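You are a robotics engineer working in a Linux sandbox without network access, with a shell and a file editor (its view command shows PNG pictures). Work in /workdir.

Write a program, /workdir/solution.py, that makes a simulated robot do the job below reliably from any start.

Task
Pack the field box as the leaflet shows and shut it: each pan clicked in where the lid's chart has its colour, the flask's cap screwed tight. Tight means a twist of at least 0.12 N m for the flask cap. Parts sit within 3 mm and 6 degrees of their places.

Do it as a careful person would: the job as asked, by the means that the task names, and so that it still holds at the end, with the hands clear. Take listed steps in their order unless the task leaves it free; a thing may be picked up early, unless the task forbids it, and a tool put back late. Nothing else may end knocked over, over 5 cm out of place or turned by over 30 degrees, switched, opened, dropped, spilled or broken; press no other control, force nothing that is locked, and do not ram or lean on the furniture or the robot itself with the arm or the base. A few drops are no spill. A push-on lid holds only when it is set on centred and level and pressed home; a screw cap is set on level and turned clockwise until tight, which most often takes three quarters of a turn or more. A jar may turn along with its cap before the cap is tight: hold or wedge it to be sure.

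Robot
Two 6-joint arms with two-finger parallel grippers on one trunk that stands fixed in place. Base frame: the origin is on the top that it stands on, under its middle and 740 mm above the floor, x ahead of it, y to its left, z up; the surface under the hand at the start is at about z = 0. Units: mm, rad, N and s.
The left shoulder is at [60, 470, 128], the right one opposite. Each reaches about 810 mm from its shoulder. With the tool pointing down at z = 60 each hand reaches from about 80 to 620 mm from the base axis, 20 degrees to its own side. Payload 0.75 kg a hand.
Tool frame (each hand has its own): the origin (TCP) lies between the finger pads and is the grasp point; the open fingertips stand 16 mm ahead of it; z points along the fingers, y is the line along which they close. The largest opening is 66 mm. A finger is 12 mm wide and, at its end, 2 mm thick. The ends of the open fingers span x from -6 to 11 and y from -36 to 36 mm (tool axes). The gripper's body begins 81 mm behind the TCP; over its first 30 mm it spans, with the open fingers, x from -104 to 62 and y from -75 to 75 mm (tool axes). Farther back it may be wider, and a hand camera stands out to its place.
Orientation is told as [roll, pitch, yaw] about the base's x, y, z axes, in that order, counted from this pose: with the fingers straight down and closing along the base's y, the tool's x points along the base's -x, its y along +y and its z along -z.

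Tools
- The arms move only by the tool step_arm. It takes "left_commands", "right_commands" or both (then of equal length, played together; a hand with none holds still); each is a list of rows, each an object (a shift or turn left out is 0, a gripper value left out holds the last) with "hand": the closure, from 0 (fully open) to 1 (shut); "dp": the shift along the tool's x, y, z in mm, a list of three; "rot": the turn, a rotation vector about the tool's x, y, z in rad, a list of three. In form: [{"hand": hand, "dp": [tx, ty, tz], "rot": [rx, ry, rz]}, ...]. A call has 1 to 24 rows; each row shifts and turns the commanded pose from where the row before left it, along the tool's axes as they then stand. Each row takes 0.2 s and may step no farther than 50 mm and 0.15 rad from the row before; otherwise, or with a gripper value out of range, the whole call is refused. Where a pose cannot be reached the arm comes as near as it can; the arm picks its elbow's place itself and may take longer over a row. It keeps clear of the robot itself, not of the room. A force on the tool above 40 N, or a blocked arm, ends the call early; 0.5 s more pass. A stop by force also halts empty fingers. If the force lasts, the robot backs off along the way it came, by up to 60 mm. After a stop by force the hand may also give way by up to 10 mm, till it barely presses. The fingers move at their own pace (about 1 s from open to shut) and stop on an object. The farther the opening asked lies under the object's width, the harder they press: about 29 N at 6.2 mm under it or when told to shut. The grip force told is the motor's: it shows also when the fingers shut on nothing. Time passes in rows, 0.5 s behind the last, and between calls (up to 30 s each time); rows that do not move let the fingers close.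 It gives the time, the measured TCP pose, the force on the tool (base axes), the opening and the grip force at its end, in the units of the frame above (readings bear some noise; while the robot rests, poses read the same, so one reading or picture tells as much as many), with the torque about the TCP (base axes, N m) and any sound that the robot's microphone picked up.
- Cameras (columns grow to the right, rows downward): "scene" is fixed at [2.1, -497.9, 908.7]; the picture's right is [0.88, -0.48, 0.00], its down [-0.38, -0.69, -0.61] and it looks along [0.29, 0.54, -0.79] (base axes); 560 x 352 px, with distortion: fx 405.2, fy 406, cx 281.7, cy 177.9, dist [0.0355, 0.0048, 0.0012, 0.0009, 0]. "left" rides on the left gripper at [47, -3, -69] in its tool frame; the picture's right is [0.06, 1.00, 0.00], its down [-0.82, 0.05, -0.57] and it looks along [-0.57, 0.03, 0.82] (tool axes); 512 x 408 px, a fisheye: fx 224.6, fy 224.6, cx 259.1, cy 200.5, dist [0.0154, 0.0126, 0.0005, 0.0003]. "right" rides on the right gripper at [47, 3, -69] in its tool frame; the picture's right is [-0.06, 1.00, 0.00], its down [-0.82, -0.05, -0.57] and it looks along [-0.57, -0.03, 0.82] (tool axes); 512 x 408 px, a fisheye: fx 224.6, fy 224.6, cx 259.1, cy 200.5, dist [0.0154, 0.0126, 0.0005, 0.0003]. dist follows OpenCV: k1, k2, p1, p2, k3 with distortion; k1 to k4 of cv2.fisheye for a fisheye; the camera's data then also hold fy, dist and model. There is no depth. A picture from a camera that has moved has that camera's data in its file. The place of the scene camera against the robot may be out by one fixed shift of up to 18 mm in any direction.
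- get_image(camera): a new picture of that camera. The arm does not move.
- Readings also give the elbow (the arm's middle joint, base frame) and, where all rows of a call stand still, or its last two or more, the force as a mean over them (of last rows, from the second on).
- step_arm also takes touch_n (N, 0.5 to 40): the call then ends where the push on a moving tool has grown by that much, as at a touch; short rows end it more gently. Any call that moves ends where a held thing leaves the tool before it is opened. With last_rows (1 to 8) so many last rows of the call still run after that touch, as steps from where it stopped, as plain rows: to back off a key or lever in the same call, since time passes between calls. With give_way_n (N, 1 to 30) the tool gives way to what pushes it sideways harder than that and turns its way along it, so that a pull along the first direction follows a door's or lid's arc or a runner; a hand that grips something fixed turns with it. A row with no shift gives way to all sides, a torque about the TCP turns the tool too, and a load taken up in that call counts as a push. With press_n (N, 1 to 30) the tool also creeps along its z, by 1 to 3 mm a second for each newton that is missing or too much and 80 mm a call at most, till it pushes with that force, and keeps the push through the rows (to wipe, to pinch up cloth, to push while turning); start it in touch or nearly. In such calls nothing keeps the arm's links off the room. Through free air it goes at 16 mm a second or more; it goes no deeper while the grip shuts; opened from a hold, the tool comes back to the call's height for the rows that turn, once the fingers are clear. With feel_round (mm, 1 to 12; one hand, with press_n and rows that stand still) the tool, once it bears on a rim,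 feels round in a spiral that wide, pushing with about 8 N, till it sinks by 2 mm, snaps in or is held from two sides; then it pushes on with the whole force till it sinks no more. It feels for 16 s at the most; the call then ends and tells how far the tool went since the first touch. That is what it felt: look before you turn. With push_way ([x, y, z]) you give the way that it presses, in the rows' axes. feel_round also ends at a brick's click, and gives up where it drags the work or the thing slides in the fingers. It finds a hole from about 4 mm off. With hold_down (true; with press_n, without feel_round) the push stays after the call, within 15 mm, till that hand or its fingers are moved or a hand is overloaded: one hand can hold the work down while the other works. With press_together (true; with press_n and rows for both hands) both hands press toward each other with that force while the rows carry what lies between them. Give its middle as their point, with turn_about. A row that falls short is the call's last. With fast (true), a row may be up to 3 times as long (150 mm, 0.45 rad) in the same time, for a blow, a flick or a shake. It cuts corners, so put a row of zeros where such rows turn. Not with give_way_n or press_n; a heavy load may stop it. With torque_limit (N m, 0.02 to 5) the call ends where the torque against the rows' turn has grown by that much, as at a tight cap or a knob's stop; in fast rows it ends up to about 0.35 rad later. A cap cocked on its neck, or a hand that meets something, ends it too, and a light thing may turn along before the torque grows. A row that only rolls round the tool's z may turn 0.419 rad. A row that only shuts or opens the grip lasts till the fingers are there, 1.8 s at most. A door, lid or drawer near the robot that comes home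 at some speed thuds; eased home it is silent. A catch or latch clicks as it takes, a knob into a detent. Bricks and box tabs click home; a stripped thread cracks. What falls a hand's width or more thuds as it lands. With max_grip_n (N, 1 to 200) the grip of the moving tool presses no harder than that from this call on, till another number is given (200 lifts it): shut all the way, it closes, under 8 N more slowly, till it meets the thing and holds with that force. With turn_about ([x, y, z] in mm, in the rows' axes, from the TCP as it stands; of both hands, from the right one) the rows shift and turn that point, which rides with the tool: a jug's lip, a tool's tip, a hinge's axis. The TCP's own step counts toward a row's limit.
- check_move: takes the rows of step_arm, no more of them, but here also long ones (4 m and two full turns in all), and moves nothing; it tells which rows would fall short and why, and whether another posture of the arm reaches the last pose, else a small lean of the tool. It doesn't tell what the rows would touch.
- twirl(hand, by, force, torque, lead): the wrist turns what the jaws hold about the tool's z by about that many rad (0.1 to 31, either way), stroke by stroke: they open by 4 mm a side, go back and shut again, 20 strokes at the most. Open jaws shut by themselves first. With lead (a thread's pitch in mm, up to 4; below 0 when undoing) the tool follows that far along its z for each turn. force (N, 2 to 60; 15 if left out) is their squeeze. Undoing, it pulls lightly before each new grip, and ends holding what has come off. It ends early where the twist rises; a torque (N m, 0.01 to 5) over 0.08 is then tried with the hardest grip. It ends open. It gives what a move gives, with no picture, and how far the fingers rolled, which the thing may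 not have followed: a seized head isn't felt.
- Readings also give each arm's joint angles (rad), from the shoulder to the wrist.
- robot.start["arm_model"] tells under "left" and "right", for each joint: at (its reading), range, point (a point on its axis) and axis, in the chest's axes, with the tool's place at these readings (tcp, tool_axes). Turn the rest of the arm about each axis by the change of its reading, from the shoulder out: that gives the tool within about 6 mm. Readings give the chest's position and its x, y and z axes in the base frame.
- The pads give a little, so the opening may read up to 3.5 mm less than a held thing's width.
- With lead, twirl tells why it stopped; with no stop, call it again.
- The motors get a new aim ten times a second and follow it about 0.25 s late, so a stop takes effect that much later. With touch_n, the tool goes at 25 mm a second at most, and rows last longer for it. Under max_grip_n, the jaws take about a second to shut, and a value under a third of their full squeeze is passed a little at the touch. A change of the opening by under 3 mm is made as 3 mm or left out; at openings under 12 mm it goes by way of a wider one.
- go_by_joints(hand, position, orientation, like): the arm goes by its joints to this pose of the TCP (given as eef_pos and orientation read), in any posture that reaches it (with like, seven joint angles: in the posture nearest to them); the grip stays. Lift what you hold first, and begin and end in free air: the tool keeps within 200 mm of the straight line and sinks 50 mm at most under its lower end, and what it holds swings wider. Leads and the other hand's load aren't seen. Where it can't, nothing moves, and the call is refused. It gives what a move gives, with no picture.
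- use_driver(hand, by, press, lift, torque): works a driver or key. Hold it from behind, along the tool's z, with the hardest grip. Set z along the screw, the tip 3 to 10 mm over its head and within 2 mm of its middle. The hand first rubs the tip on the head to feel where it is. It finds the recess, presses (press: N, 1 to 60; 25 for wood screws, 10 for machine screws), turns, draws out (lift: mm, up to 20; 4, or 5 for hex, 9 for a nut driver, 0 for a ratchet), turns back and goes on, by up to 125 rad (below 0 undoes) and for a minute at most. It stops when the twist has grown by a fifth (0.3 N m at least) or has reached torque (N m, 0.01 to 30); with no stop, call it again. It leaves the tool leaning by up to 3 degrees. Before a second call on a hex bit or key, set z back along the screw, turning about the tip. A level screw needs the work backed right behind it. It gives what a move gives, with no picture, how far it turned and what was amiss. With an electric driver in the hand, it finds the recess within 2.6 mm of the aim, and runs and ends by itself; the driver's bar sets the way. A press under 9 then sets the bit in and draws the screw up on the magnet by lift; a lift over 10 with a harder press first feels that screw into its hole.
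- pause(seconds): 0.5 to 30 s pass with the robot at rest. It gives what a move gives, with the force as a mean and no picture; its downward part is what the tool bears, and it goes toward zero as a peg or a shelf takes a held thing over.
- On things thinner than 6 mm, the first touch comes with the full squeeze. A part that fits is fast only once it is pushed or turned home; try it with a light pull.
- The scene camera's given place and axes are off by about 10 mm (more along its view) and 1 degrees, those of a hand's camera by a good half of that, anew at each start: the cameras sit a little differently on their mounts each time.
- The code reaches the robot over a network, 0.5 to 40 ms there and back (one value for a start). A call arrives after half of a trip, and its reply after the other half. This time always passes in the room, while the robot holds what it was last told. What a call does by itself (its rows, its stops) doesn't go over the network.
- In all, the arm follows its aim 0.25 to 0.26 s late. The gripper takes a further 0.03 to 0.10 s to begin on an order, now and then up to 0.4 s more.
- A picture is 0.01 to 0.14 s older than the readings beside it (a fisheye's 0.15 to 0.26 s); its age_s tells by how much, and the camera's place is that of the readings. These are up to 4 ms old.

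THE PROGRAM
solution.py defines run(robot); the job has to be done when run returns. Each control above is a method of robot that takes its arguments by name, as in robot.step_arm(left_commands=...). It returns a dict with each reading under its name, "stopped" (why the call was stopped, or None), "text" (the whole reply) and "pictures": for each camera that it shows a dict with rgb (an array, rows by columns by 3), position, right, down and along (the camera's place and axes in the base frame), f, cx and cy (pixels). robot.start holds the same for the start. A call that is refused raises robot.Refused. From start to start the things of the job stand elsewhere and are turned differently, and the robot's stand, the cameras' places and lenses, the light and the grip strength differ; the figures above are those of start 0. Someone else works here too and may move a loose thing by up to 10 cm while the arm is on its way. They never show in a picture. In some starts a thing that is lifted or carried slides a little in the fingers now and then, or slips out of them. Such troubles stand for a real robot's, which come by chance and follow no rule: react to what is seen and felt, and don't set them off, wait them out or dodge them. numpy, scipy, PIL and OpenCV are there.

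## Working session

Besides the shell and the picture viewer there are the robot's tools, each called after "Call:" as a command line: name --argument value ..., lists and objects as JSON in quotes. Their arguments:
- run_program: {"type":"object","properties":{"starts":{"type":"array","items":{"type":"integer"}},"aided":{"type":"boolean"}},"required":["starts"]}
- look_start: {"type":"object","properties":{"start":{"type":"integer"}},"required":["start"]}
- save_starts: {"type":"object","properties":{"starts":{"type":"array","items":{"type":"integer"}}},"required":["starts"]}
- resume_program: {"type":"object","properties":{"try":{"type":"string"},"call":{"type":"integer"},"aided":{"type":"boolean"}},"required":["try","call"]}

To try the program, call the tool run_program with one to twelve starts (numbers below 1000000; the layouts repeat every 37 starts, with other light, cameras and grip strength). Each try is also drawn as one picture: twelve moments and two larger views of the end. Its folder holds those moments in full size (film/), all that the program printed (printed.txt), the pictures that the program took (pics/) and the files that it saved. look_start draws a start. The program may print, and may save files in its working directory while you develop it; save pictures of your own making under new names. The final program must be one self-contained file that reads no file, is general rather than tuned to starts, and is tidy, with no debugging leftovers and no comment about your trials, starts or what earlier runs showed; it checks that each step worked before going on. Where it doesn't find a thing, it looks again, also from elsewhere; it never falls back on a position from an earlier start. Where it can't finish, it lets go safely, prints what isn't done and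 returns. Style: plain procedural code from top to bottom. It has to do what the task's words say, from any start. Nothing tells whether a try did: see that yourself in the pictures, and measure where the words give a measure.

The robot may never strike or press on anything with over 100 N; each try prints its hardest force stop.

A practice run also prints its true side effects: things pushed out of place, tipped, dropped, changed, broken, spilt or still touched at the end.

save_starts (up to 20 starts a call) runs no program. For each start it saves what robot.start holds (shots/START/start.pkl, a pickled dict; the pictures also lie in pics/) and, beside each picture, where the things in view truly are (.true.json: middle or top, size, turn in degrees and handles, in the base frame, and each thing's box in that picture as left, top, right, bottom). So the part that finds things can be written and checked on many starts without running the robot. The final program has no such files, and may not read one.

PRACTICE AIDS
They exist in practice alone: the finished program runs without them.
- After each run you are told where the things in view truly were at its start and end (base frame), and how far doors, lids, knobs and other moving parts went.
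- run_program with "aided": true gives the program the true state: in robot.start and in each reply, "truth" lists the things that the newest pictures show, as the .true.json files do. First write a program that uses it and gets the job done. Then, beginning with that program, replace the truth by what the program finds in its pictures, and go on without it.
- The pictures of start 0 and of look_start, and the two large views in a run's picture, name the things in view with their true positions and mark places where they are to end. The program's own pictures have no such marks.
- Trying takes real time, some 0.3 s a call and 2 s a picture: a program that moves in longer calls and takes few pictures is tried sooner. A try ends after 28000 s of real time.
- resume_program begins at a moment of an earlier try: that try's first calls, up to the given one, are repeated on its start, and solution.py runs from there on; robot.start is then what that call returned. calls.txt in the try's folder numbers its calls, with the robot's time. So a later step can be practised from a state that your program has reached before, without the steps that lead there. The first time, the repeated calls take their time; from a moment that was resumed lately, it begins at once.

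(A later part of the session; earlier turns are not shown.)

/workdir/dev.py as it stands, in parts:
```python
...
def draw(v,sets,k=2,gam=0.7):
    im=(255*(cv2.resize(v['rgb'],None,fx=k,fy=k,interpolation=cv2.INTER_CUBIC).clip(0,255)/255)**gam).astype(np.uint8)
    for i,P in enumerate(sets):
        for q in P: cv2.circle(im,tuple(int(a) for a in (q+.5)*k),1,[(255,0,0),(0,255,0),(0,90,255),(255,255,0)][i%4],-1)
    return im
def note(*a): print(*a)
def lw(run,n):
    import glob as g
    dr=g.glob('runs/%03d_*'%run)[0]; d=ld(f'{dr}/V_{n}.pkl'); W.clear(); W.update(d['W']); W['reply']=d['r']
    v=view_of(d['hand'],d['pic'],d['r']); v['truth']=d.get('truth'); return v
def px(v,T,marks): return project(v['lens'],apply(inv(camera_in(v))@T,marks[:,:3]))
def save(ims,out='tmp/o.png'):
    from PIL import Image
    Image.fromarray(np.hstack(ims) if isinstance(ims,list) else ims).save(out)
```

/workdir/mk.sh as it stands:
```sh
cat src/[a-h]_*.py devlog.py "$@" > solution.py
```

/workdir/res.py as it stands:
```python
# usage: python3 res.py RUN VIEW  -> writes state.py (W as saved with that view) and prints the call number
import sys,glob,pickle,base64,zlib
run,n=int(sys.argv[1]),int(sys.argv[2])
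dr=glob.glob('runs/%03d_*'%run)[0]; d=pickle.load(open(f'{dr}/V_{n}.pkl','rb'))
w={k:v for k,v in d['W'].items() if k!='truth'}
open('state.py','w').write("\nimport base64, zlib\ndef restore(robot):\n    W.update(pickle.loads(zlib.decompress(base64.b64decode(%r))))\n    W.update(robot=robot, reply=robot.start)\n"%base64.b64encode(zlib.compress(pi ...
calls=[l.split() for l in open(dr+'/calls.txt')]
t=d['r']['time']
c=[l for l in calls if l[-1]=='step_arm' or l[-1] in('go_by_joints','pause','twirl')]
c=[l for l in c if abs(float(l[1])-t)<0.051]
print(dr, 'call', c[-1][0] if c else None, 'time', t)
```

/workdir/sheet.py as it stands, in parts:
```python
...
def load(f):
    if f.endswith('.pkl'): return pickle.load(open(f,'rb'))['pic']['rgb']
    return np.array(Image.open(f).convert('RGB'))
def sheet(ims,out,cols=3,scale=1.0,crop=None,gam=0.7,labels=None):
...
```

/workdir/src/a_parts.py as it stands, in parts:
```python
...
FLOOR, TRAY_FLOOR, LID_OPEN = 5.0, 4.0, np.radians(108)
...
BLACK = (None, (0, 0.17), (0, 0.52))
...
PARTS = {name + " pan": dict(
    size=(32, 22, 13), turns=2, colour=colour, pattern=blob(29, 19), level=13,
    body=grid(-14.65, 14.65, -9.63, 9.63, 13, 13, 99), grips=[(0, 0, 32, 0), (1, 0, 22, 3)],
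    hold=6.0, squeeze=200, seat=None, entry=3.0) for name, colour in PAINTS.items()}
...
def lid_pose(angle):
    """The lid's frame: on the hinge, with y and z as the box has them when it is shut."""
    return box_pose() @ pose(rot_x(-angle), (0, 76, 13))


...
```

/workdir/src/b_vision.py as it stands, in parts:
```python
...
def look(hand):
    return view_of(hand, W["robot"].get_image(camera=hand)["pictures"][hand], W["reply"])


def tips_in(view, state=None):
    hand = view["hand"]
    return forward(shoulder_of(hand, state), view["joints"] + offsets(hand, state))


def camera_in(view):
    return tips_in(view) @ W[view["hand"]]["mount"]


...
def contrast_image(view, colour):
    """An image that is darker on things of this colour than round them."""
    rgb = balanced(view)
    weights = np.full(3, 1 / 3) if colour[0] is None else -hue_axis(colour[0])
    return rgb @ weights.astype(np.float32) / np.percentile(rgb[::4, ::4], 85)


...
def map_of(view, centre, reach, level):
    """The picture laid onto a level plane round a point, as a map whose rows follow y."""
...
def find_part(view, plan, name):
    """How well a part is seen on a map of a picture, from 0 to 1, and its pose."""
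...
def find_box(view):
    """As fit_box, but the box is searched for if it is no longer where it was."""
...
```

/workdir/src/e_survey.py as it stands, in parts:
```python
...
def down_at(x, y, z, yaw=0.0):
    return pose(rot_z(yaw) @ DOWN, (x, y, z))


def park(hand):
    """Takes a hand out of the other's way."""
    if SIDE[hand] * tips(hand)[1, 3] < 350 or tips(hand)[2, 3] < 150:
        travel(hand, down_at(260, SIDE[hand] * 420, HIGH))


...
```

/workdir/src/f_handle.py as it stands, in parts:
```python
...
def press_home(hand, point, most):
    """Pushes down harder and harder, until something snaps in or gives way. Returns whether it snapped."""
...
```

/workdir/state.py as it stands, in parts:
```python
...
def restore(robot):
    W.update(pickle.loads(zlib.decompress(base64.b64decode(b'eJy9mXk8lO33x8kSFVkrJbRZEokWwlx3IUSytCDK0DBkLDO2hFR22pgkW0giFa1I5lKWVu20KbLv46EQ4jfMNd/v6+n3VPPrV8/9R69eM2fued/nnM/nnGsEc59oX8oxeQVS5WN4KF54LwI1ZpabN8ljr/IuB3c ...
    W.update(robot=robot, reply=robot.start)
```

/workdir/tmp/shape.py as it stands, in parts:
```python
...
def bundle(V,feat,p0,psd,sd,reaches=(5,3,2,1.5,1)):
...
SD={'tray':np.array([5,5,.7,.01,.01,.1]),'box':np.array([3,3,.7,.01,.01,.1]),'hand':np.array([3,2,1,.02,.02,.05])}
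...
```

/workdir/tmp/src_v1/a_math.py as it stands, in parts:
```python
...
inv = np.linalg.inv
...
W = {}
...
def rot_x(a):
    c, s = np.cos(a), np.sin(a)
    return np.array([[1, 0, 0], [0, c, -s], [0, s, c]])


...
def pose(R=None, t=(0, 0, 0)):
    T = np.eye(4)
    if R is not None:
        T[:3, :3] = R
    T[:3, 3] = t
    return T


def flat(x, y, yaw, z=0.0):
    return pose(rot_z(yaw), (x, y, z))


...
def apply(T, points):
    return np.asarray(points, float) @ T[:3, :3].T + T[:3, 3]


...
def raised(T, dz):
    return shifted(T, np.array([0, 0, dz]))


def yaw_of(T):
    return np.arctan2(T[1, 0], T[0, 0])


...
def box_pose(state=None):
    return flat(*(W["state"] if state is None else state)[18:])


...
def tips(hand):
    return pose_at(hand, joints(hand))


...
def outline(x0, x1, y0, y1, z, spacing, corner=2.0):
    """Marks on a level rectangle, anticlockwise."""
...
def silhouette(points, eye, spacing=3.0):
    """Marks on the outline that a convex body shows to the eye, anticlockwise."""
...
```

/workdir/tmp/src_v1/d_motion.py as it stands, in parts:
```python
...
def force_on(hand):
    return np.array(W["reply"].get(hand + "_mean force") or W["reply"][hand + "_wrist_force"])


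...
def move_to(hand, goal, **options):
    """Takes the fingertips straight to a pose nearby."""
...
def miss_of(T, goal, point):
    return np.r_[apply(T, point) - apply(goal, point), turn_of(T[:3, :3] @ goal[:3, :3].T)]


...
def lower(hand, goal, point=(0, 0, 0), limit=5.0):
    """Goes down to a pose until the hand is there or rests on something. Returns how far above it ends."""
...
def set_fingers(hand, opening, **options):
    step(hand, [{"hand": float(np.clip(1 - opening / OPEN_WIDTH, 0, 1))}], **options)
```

Call:
resume_program --try "026_start34" --call 188 --aided true

```text
start 34: the program ran to its end; ended at 291 s after 18 calls; force stops 0; side effects: fb mixer is still touched; picture: runs/027_start34/film.png
truly, at the start (base frame, mm): field box middle [259.0, 21.0, 16.0], turned -88.0 degrees; white gouache tube middle [384.0, 227.0, 12.0], turned -87.0 degrees; water flask middle [370.0, -191.0, 18.0], turned -87.0 degrees; pocket sponge middle [379.0, -340.0, 15.0], turned -82.0 degrees; pink eraser middle [384.0, 282.0, 12.0], turned 0.0 degrees; pocket brush middle [204.0, -275.0, 18.0], turned -87.0 degrees; mixing insert middle [280.0, -271.0, 10.0], turned -87.0 degrees; lemon pan middle [118.0, 336.0, 7.0], turned -93.0 degrees; tangerine pan middle [300.0, 282.0, 11.0], turned -86.0 degrees; vermilion pan middle [101.0, 271.0, 7.0], turned -106.0 degrees; opera pan middle [384.0, 338.0, 11.0], turned -96.0 degrees; mauve pan middle [300.0, 394.0, 11.0], turned -84.0 degrees; azure pan middle [300.0, 226.0, 11.0], turned -89.0 degrees; lagoon pan middle [216.0, 394.0, 11.0], turned -94.0 degrees; leaf green pan middle [300.0, 338.0, 11.0], turned -82.0 degrees; earth brown pan middle [384.0, 394.0, 11.0], turned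 -87.0 degrees
truly, at the end (base frame, mm): field box middle [259.0, 21.0, 16.0], turned -88.0 degrees; white gouache tube middle [384.0, 227.0, 12.0], turned -87.0 degrees; water flask middle [304.0, -81.0, 19.0], turned 180.0 degrees; pocket sponge middle [379.0, -340.0, 15.0], turned -82.0 degrees; pocket brush middle [204.0, -275.0, 18.0], turned -87.0 degrees; mixing insert middle [261.0, -416.0, 220.0], turned -180.0 degrees; lemon pan middle [118.0, 336.0, 7.0], turned -93.0 degrees; tangerine pan middle [300.0, 282.0, 11.0], turned -86.0 degrees; vermilion pan middle [101.0, 271.0, 7.0], turned -106.0 degrees; opera pan middle [384.0, 338.0, 11.0], turned -96.0 degrees; azure pan middle [300.0, 226.0, 11.0], turned -89.0 degrees; lagoon pan middle [216.0, 394.0, 11.0], turned -94.0 degrees; leaf green pan middle [300.0, 338.0, 11.0], turned -82.0 degrees; earth brown pan middle [384.0, 394.0, 11.0], turned -87.0 degrees; lamp black pan middle [239.0, 345.0, 11.0], turned 133.0 degrees; flask cap middle [304.0, -81.0, 29.0], turned -8.0 degrees
```

```bash
cd /workdir && cat runs/027_start34/log.txt | cut -c1-420; python3 -c "
from sheet import *
import pickle
ns=[42,43,44,45,46,47]
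sheet([load('runs/027_start34/V_%d.pkl'%n) for n in ns]+[load(f) for f in sorted(__import__('glob').glob('runs/027_start34/film/*'))[-2:]],'tmp/o.png',cols=4,scale=0.8,labels=ns+[0,0])
for t in pickle.load(open('runs/027_start34/V_47.pkl','rb'))['truth']:
    if 'cap' in t['name'] or 'lid' in t['name']: print(t)
"
```

```text
 268.3 path 0 20.00 [20. 20.]
 275.0 [np.True_, np.True_, np.True_, np.True_, np.True_]
 275.0 path 0 13.18 [20. 20.]
 279.9 look 42 left [412.57  60.15 178.79]
 279.9 [{'name': 'field box', 'centre': [259.0, 21.0, 16.0], 'size': [266.0, 146.0, 31.0], 'yaw': -88.0, 'tilt': 0, 'foot_top_z': [0.0, 31.0]}, {'name': 'white gouache tube', 'centre': [384.0, 227.0, 12.0], 'size': [22.0, 72.0, 16.0], 'yaw': -87.0, 'tilt': 5, 'foot_top_z': [3.0, 21.0]}, {'name': 'water flask', 'centre': [304.0, -81.0, 19.0], 'size': [42.0, 42.0, 27.0], 'yaw': 180.0, 'tilt': 0, 'foot_top_z': [5.0, 32.
 281.3 look 43 left [419.24  63.95 108.38]
 282.6 108 [ 6.62 -6.32  1.21] [ 2.69  2.89 -4.24] None
 283.7 104 [ 6.69 -6.49  0.55] [ 2.7   2.02 -4.87] None
 284.9 100 [ 6.79 -7.28  1.28] [ 1.25  1.26 -3.76] None
 284.9 look 44 left [384.19  62.38 127.31]
 284.9 [{'name': 'field box', 'centre': [259.0, 21.0, 16.0], 'yaw': -88.0}]
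 286.0 95 [ 6.26 -6.93  1.67] [ 0.73  2.95 -3.77] None
 287.1 90 [ 5.41 -6.73  1.23] [ 0.84  3.74 -3.93] None
 287.1 look 45 left [362.53  64.11 134.07]
 287.1 [{'name': 'field box', 'centre': [259.0, 21.0, 16.0], 'yaw': -88.0}]
 288.2 80 [ 4.8  -6.76  1.37] [ 0.24  1.66 -3.15] None
 289.3 70 [ 4.54 -6.47  1.58] [-0.4   2.57 -3.26] None
 289.3 look 46 left [316.82  61.34 137.12]
 289.3 [{'name': 'field box', 'centre': [259.0, 21.0, 16.0], 'yaw': -88.0}]
 291.1 look 47 left [340.78  62.99 150.35]
 291.1 [{'name': 'field box', 'centre': [259.0, 21.0, 16.0], 'yaw': -88.0}]
```

View /workdir/tmp/o.png

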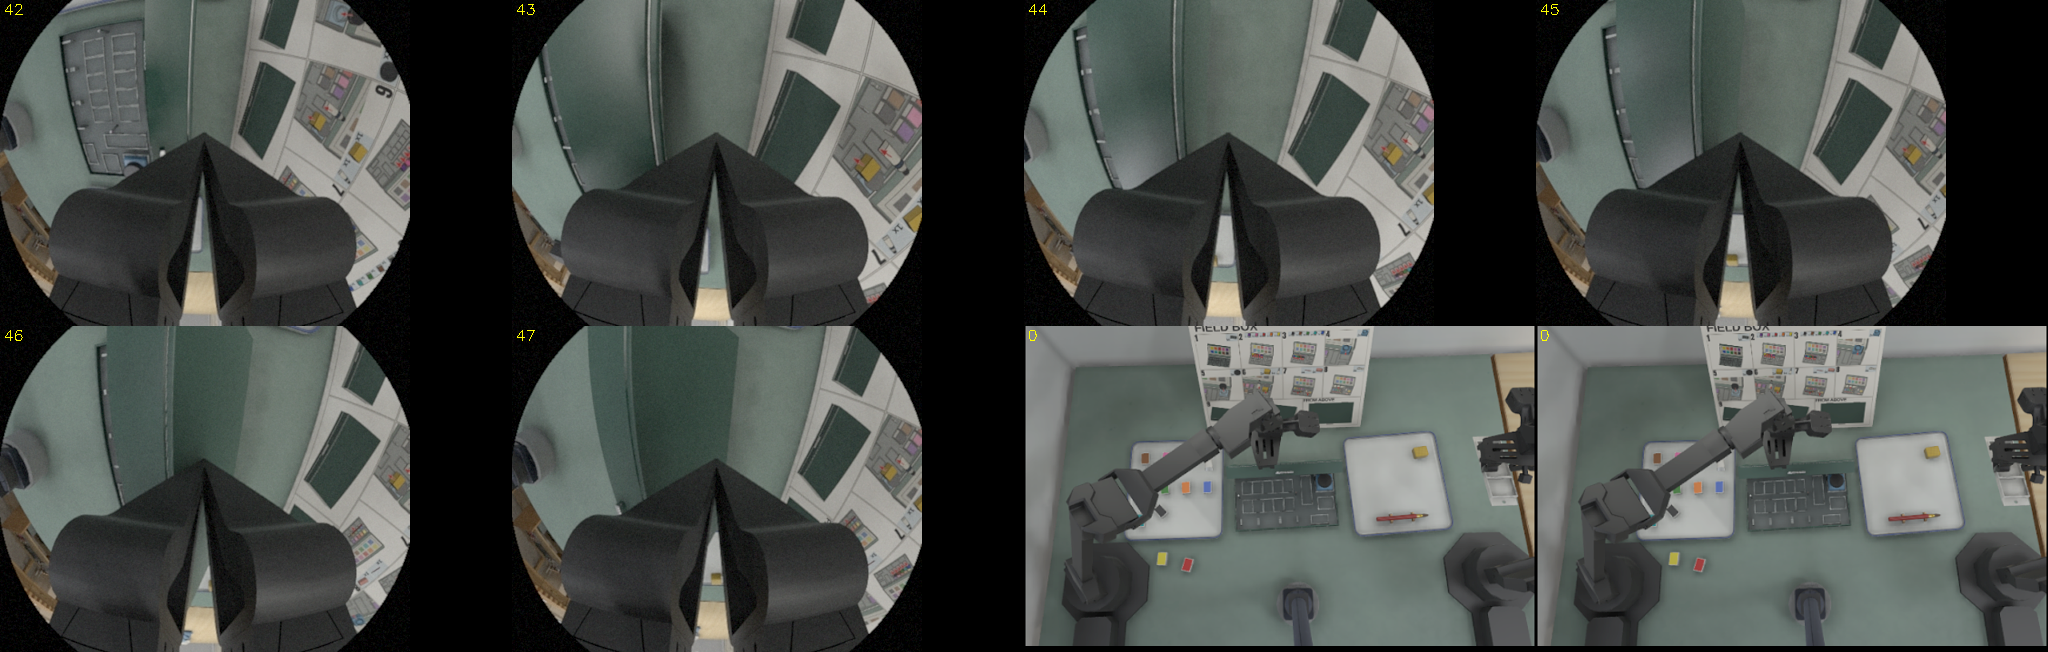

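```bash
cd /workdir && python3 res.py 27 47 && cat > exp8.py <<'E'

def lidtruth(): return [{k:v for k,v in t.items()} for t in W['truth'] if 'box' in t['name']]
def run(robot):
    restore(robot); W['right']['held']=None
    h='left'
    def at(deg,gap=2,u=-20,r=130):
        p=apply(lid_pose(np.radians(deg)),[u,-r,27+gap])
        return down_at(*p,W['state'][20]+0)@pose(t=(-4,0,0))
    for d in (70,55,40,30,20,12,8,5,3):
        st=move_to(h,at(d),rest=2,learn=0.5); note(d,force_on(h),miss_of(tips(h),at(d),(0,0,0))[:3],st)
        if d in(40,20,8): look(h); note(lidtruth())
    note(lower(h,at(0,0),(4,0,0)))
    note(press_home(h,(4,0,0),38),tips(h)[:3,3])
    note(lower(h,at(0,-3),(4,0,0)),tips(h)[:3,3])
    move_to(h,at(0,25)); set_fingers(h,66); move_to(h,at(0,120,r=100)); look(h); note(lidtruth())
    park(h)
E
sh mk.sh state.py exp8.py
```

```text
runs/027_start34 call 205 time 291.1
```

Call:
resume_program --try "027_start34" --call 205 --aided true

```text
start 34: the program ran to its end; ended at 320 s after 25 calls; force stops 0; side effects: fb mixer is still touched; picture: runs/028_start34/film.png
truly, at the start (base frame, mm): field box middle [259.0, 21.0, 16.0], turned -88.0 degrees; white gouache tube middle [384.0, 227.0, 12.0], turned -87.0 degrees; water flask middle [370.0, -191.0, 18.0], turned -87.0 degrees; pocket sponge middle [379.0, -340.0, 15.0], turned -82.0 degrees; pink eraser middle [384.0, 282.0, 12.0], turned 0.0 degrees; pocket brush middle [204.0, -275.0, 18.0], turned -87.0 degrees; mixing insert middle [280.0, -271.0, 10.0], turned -87.0 degrees; lemon pan middle [118.0, 336.0, 7.0], turned -93.0 degrees; tangerine pan middle [300.0, 282.0, 11.0], turned -86.0 degrees; vermilion pan middle [101.0, 271.0, 7.0],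 turned -106.0 degrees; opera pan middle [384.0, 338.0, 11.0], turned -96.0 degrees; mauve pan middle [300.0, 394.0, 11.0], turned -84.0 degrees; azure pan middle [300.0, 226.0, 11.0], turned -89.0 degrees; lagoon pan middle [216.0, 394.0, 11.0], turned -94.0 degrees; leaf green pan middle [300.0, 338.0, 11.0], turned -82.0 degrees; earth brown pan middle [384.0, 394.0, 11.0], turned -87.0 degrees
truly, at the end (base frame, mm): field box middle [259.0, 21.0, 16.0], turned -88.0 degrees; white gouache tube middle [384.0, 227.0, 12.0], turned -87.0 degrees; pocket sponge middle [379.0, -340.0, 15.0], turned -82.0 degrees; pink eraser middle [384.0, 282.0, 12.0], turned 0.0 degrees; pocket brush middle [204.0, -275.0, 18.0], turned -87.0 degrees; mixing insert middle [261.0, -416.0, 221.0], turned -180.0 degrees; lemon pan middle [118.0, 336.0, 7.0], turned -93.0 degrees; tangerine pan middle [300.0, 282.0, 11.0], turned -86.0 degrees; vermilion pan middle [101.0, 271.0, 7.0], turned -106.0 degrees; opera pan middle [384.0, 338.0, 11.0], turned -96.0 degrees; mauve pan middle [300.0, 394.0, 11.0], turned -84.0 degrees; azure pan middle [300.0, 226.0, 11.0], turned -89.0 degrees; lagoon pan middle [216.0, 394.0, 11.0], turned -94.0 degrees; leaf green pan middle [300.0, 338.0, 11.0], turned -82.0 degrees; earth brown pan middle [384.0, 394.0, 11.0], turned -87.0 degrees; lamp black pan middle [239.0, 345.0, 11.0], turned 133.0 degrees
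```

```bash
cd /workdir && cat runs/028_start34/log.txt | cut -c1-520; python3 -c "
from sheet import *
import pickle
ns=[48,49,50,51]
sheet([load('runs/028_start34/V_%d.pkl'%n) for n in ns]+[load(f) for f in sorted(__import__('glob').glob('runs/028_start34/film/*'))[-4:]],'tmp/o.png',cols=4,scale=0.8,labels=ns+[0,0,0,0])
"
```

```text
 292.4 70 [-3.32  5.37 -1.95] [-1.66 -1.47  0.87] None
 293.7 step ['heard: click'] None
 293.7 55 [ 3.4  -6.54  0.94] [-1.39  0.03 -6.6 ] None
 295.0 40 [ 3.01 -6.68  0.49] [ 0.25  1.35 -3.54] None
 295.0 look 48 left [252.78  37.77 115.24]
 295.0 [{'name': 'field box', 'centre': [259.0, 21.0, 16.0], 'size': [266.0, 146.0, 31.0], 'yaw': -88.0, 'tilt': 0, 'foot_top_z': [0.0, 31.0]}]
 296.1 30 [ 2.61 -6.34  0.37] [-0.02  1.   -1.35] None
 297.2 20 [ 2.29 -5.73 -0.28] [ 0.73  1.02 -0.34] None
 297.2 look 49 left [221.99  36.32  84.37]
 297.2 [{'name': 'field box', 'centre': [259.0, 21.0, 16.0], 'size': [266.0, 146.0, 31.0], 'yaw': -88.0, 'tilt': 0, 'foot_top_z': [0.0, 31.0]}]
 298.4 12 [ 0.17 -0.46  1.54] [2.52 0.41 5.16] None
 299.5 8 [ 0.67 -0.79  1.94] [ 0.15 -0.51  1.38] None
 299.5 look 50 left [208.96  34.34  61.19]
 299.5 [{'name': 'field box', 'centre': [259.0, 21.0, 16.0], 'size': [266.0, 146.0, 31.0], 'yaw': -88.0, 'tilt': 0, 'foot_top_z': [0.0, 31.0]}]
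 300.6 5 [ 0.5  -0.05  1.94] [ 0.94 -0.62  0.98] None
 301.7 3 [ 0.46 -0.53  1.82] [0.78 0.69 0.14] None
 302.9   lower [-0.05 -0.24  4.45  0.42  0.04  0.2 ] [-0.41  2.32  2.4 ]
 304.0   lower [-0.12 -0.35  4.31  0.02  0.01  0.09] [-1.85  2.78 14.14]
 304.0 4.31
 305.3   press [-0.03 -0.02 -0.06] [-1.8   2.11 18.96]
 306.6   press [-0.07 -0.03 -0.05] [-1.03  1.29 23.52]
 307.9   press [-0.15 -0.06 -0.06] [-0.54 -0.86 29.17]
 309.2   press [-0.25 -0.19 -0.17] [-0.75 -0.1  38.67]
 310.1 False [203.53  34.3   44.39]
 311.3   lower [-0.02 -0.34  7.33 -0.69 -0.3   0.11] [-2.63  6.42 12.97]
 311.3 7.33 [203.5   34.33  44.38]
 315.4 look 51 left [233.95  35.5  156.25]
 315.4 [{'name': 'field box', 'centre': [259.0, 21.0, 16.0], 'size': [266.0, 146.0, 31.0], 'yaw': -88.0, 'tilt': 0, 'foot_top_z': [0.0, 31.0]}]
 315.4 path 0 11.86 [20. 20.]
```

View /workdir/tmp/o.png

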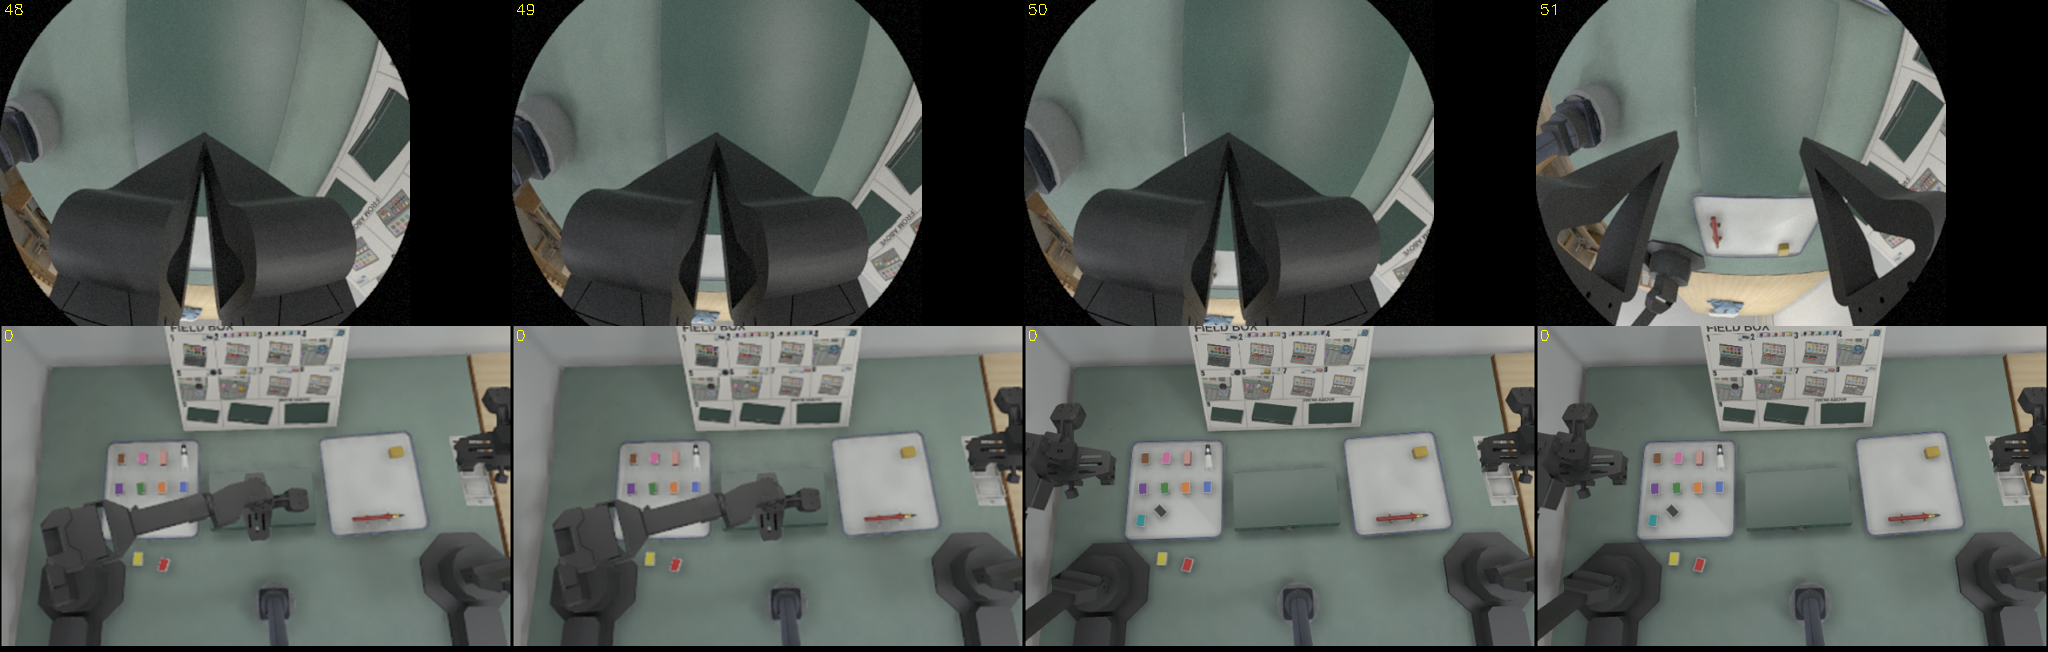

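```bash
cd /workdir
cat > tmp/t5.py <<'E'
exec(open('dev.py').read())
ims=[]
for run,n in ((23,16),(23,20),(23,7),(22,8),(27,42),(22,5)):
    v=lw(run,n); seen=find_box(v); print(v.get('fit'))
    B=tips_in(v)@inv(seen) if seen is not None else box_pose()
    L=B@pose(rot_x(-LID_OPEN),(0,76,13)); L2=B@pose(rot_x(-LID_OPEN),(0,73,13))
    ims.append(draw(v,[px(v,L,outline(-133,133,-147,0,0,5)),px(v,L2,np.vstack([outline(-133,133,-146,0,z,5) for z in (0,31)]))],2,0.5))
save(cv2.resize(np.vstack([np.hstack(ims[:3]),np.hstack(ims[3:])]),None,fx=.66,fy=.66,interpolation=cv2.INTER_AREA))
E
sed -i 's/cv2.circle(im,tuple(int(a) for a in (q+.5)\*k),1,/cv2.circle(im,tuple(int(a) for a in (q+.5)*k),globals().get("R",1),/' dev.py; sed -i '1a R=2' tmp/t5.py; python3 tmp/t5.py
```

```text
(96, 105, array([-0.08,  0.47, -0.88, -0.51,  0.76,  0.36]))
(84, 93, array([-0.23,  0.12, -0.36, -0.22,  0.31, -0.63]))
(220, 222, array([ 0.47,  0.01, -0.36, -0.4 , -0.15, -0.77]))
(192, 204, array([-0.51, -0.76,  0.38,  1.37,  0.57,  0.07]))
(194, 213, array([ 0.52,  1.29, -1.02,  1.72,  0.48, -0.17]))
(175, 178, array([-2.16,  0.57,  0.46, -0.17, -0.23, -0.24]))
```

View /workdir/tmp/o.png

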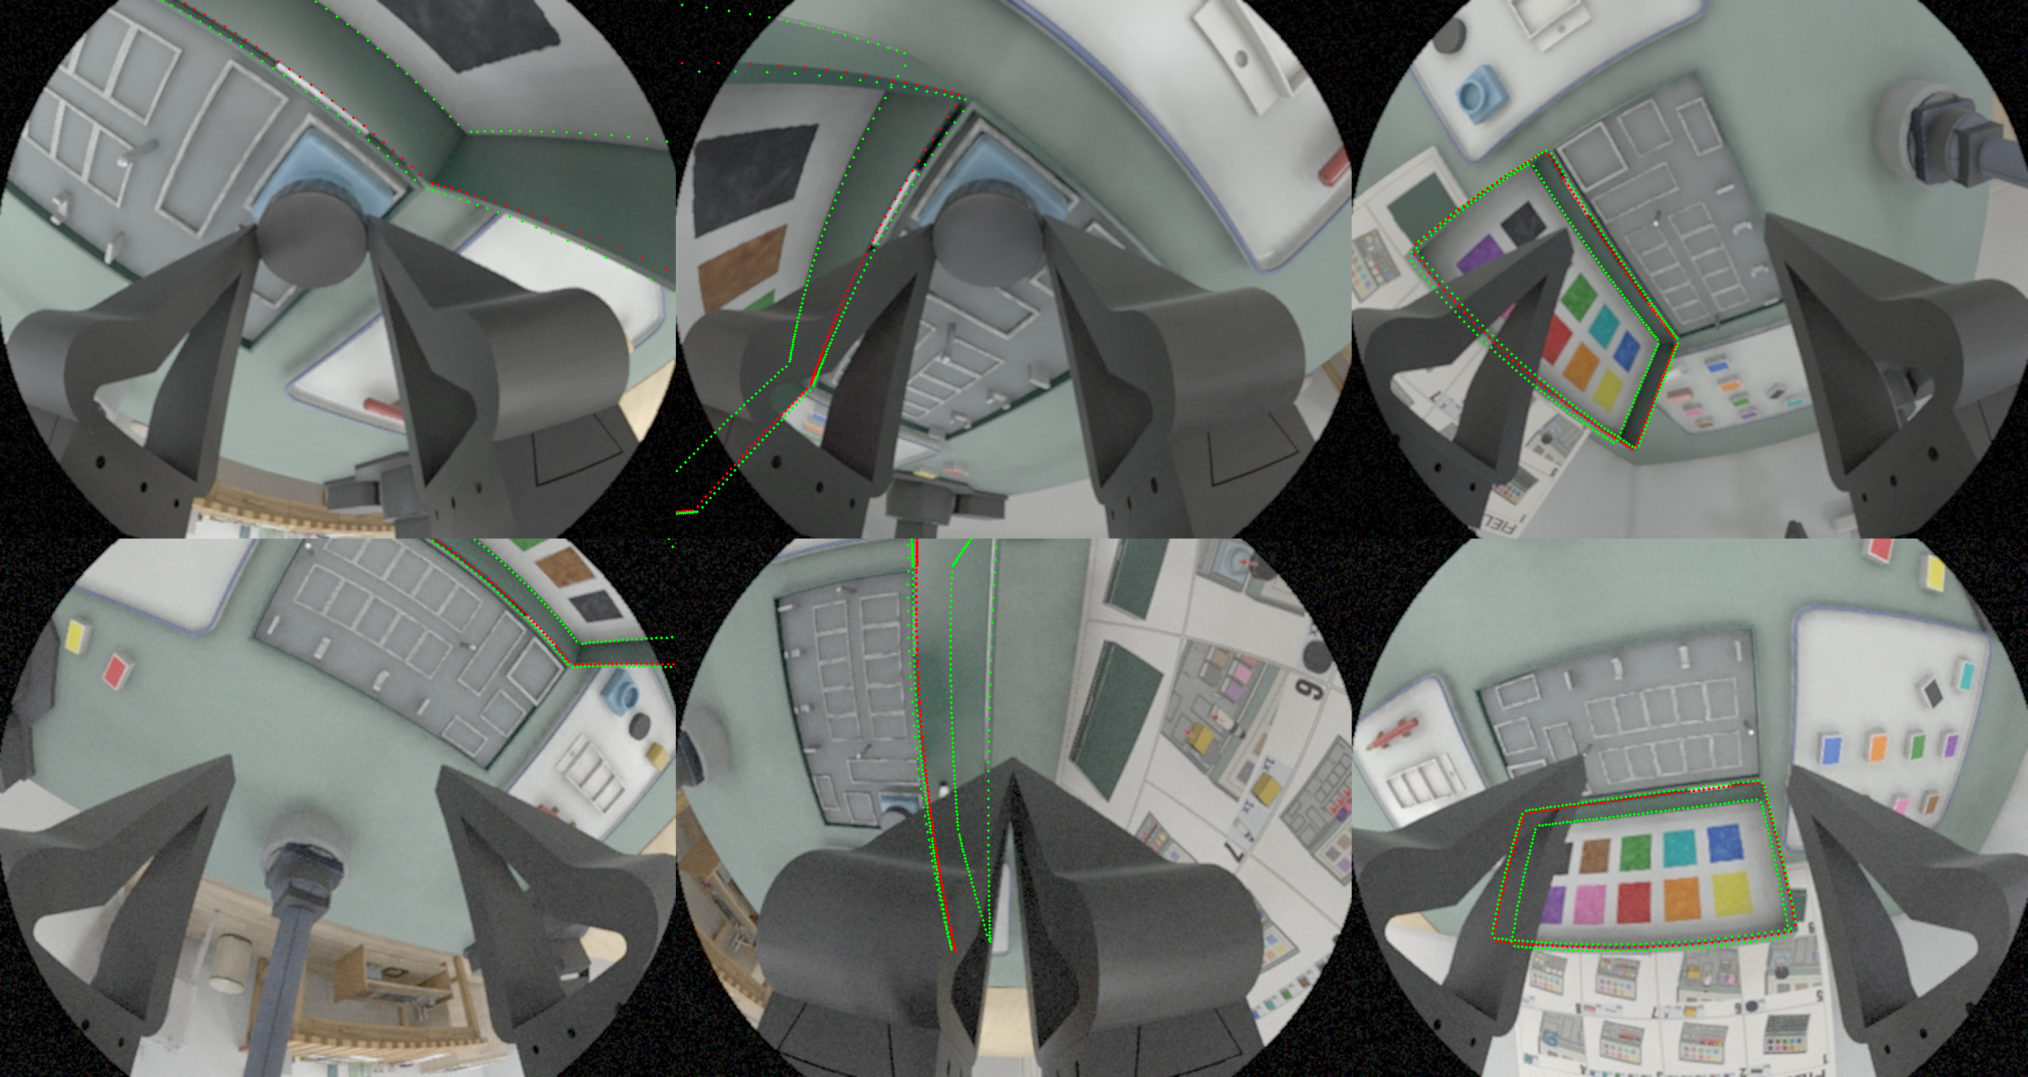

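```bash
cd /workdir && cat > tmp/s5.py <<'E'
src=open('tmp/shape.py').read().split("if __name__")[0]; exec(src)
V=[]
v=lw(23,14); T=find_part(v,map_of(v,W['loose']['cap'][:3,3],56,12),'cap')[1]; print(T[:3,3]); T=flat(*T[:2,3],0,4); V.append(dict(v=v,C=inv(camera_in(v))@T,kind='tray',T=T,W=dict(W)))
v=lw(23,15); H=W['right']['held'][1]; print(H[:3,3])
for n in (15,16,17,20):
    v=lw(23,n); T=tips_in(v)@H; V.append(dict(v=v,C=inv(camera_in(v))@T,kind='hand',T=T,W=dict(W)))
for run,n in ((24,30),):
    v=lw(run,n); W['right']['held']=None; T=tips_in(v)@inv(find_box(v))@raised(W['boxed']['flask'],18); V.append(dict(v=v,C=inv(camera_in(v))@T,kind='box',T=T,W=dict(W)))
def f(p,eye,v):
    m=silhouette(PARTS['cap']['body'],eye); m[:,:3]*=[p[0]/17.4,p[0]/17.4,p[1]/12]
    return [(m,contrast_image(v,BLACK),False)]
CROP=(60,60)
ims=bundle(V,f,[17.4,12],[1,.3],SD)
v=lw(21,40); T=find_part(v,map_of(v,W['loose']['brush'][:3,3],100,26),'brush')[1]; T=flat(*T[:2,3],yaw_of(T),4)
im=draw(v,[px(v,T,np.vstack([outline(x-4,x+4,-12,12,14,2,0) for x in (-28,28)]))],3)[100:100+720,900:900+480]
save(np.hstack([np.vstack([np.hstack(ims[:3]),np.hstack(ims[3:])]),np.pad(im,((0,240),(0,0),(0,0)))]))
E
python3 tmp/s5.py; grep -E 'settle|closed' runs/023_start34/log.txt | sed -n '/105/p;/104/p' | cut -c1-150
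```

```text
[ 374.17 -268.68    6.4 ]
[3.5  0.   4.83]
p [17.86 10.93]
tray [-0.49  0.74  0.59  0.14  0.11  2.49]
hand [-0.88  0.61 -1.77  0.17 -0.29 -0.05]
hand [-0.74  0.56 -1.55 -0.04 -0.34  0.3 ]
hand [-0.61  0.47 -1.64 -0.95 -0.42  0.89]
hand [-0.5   0.37 -1.33 -1.25 -0.5   0.68]
box [-0.37  1.1   1.42 -0.22  0.14  0.13]
 104.7   settle [ 1.08  0.98  1.23  0.14 -0.08 -0.12] [-0.48 -1.36 -3.5  13.29  0.46 -9.26]
 105.6 closed 35.10 26.90
```

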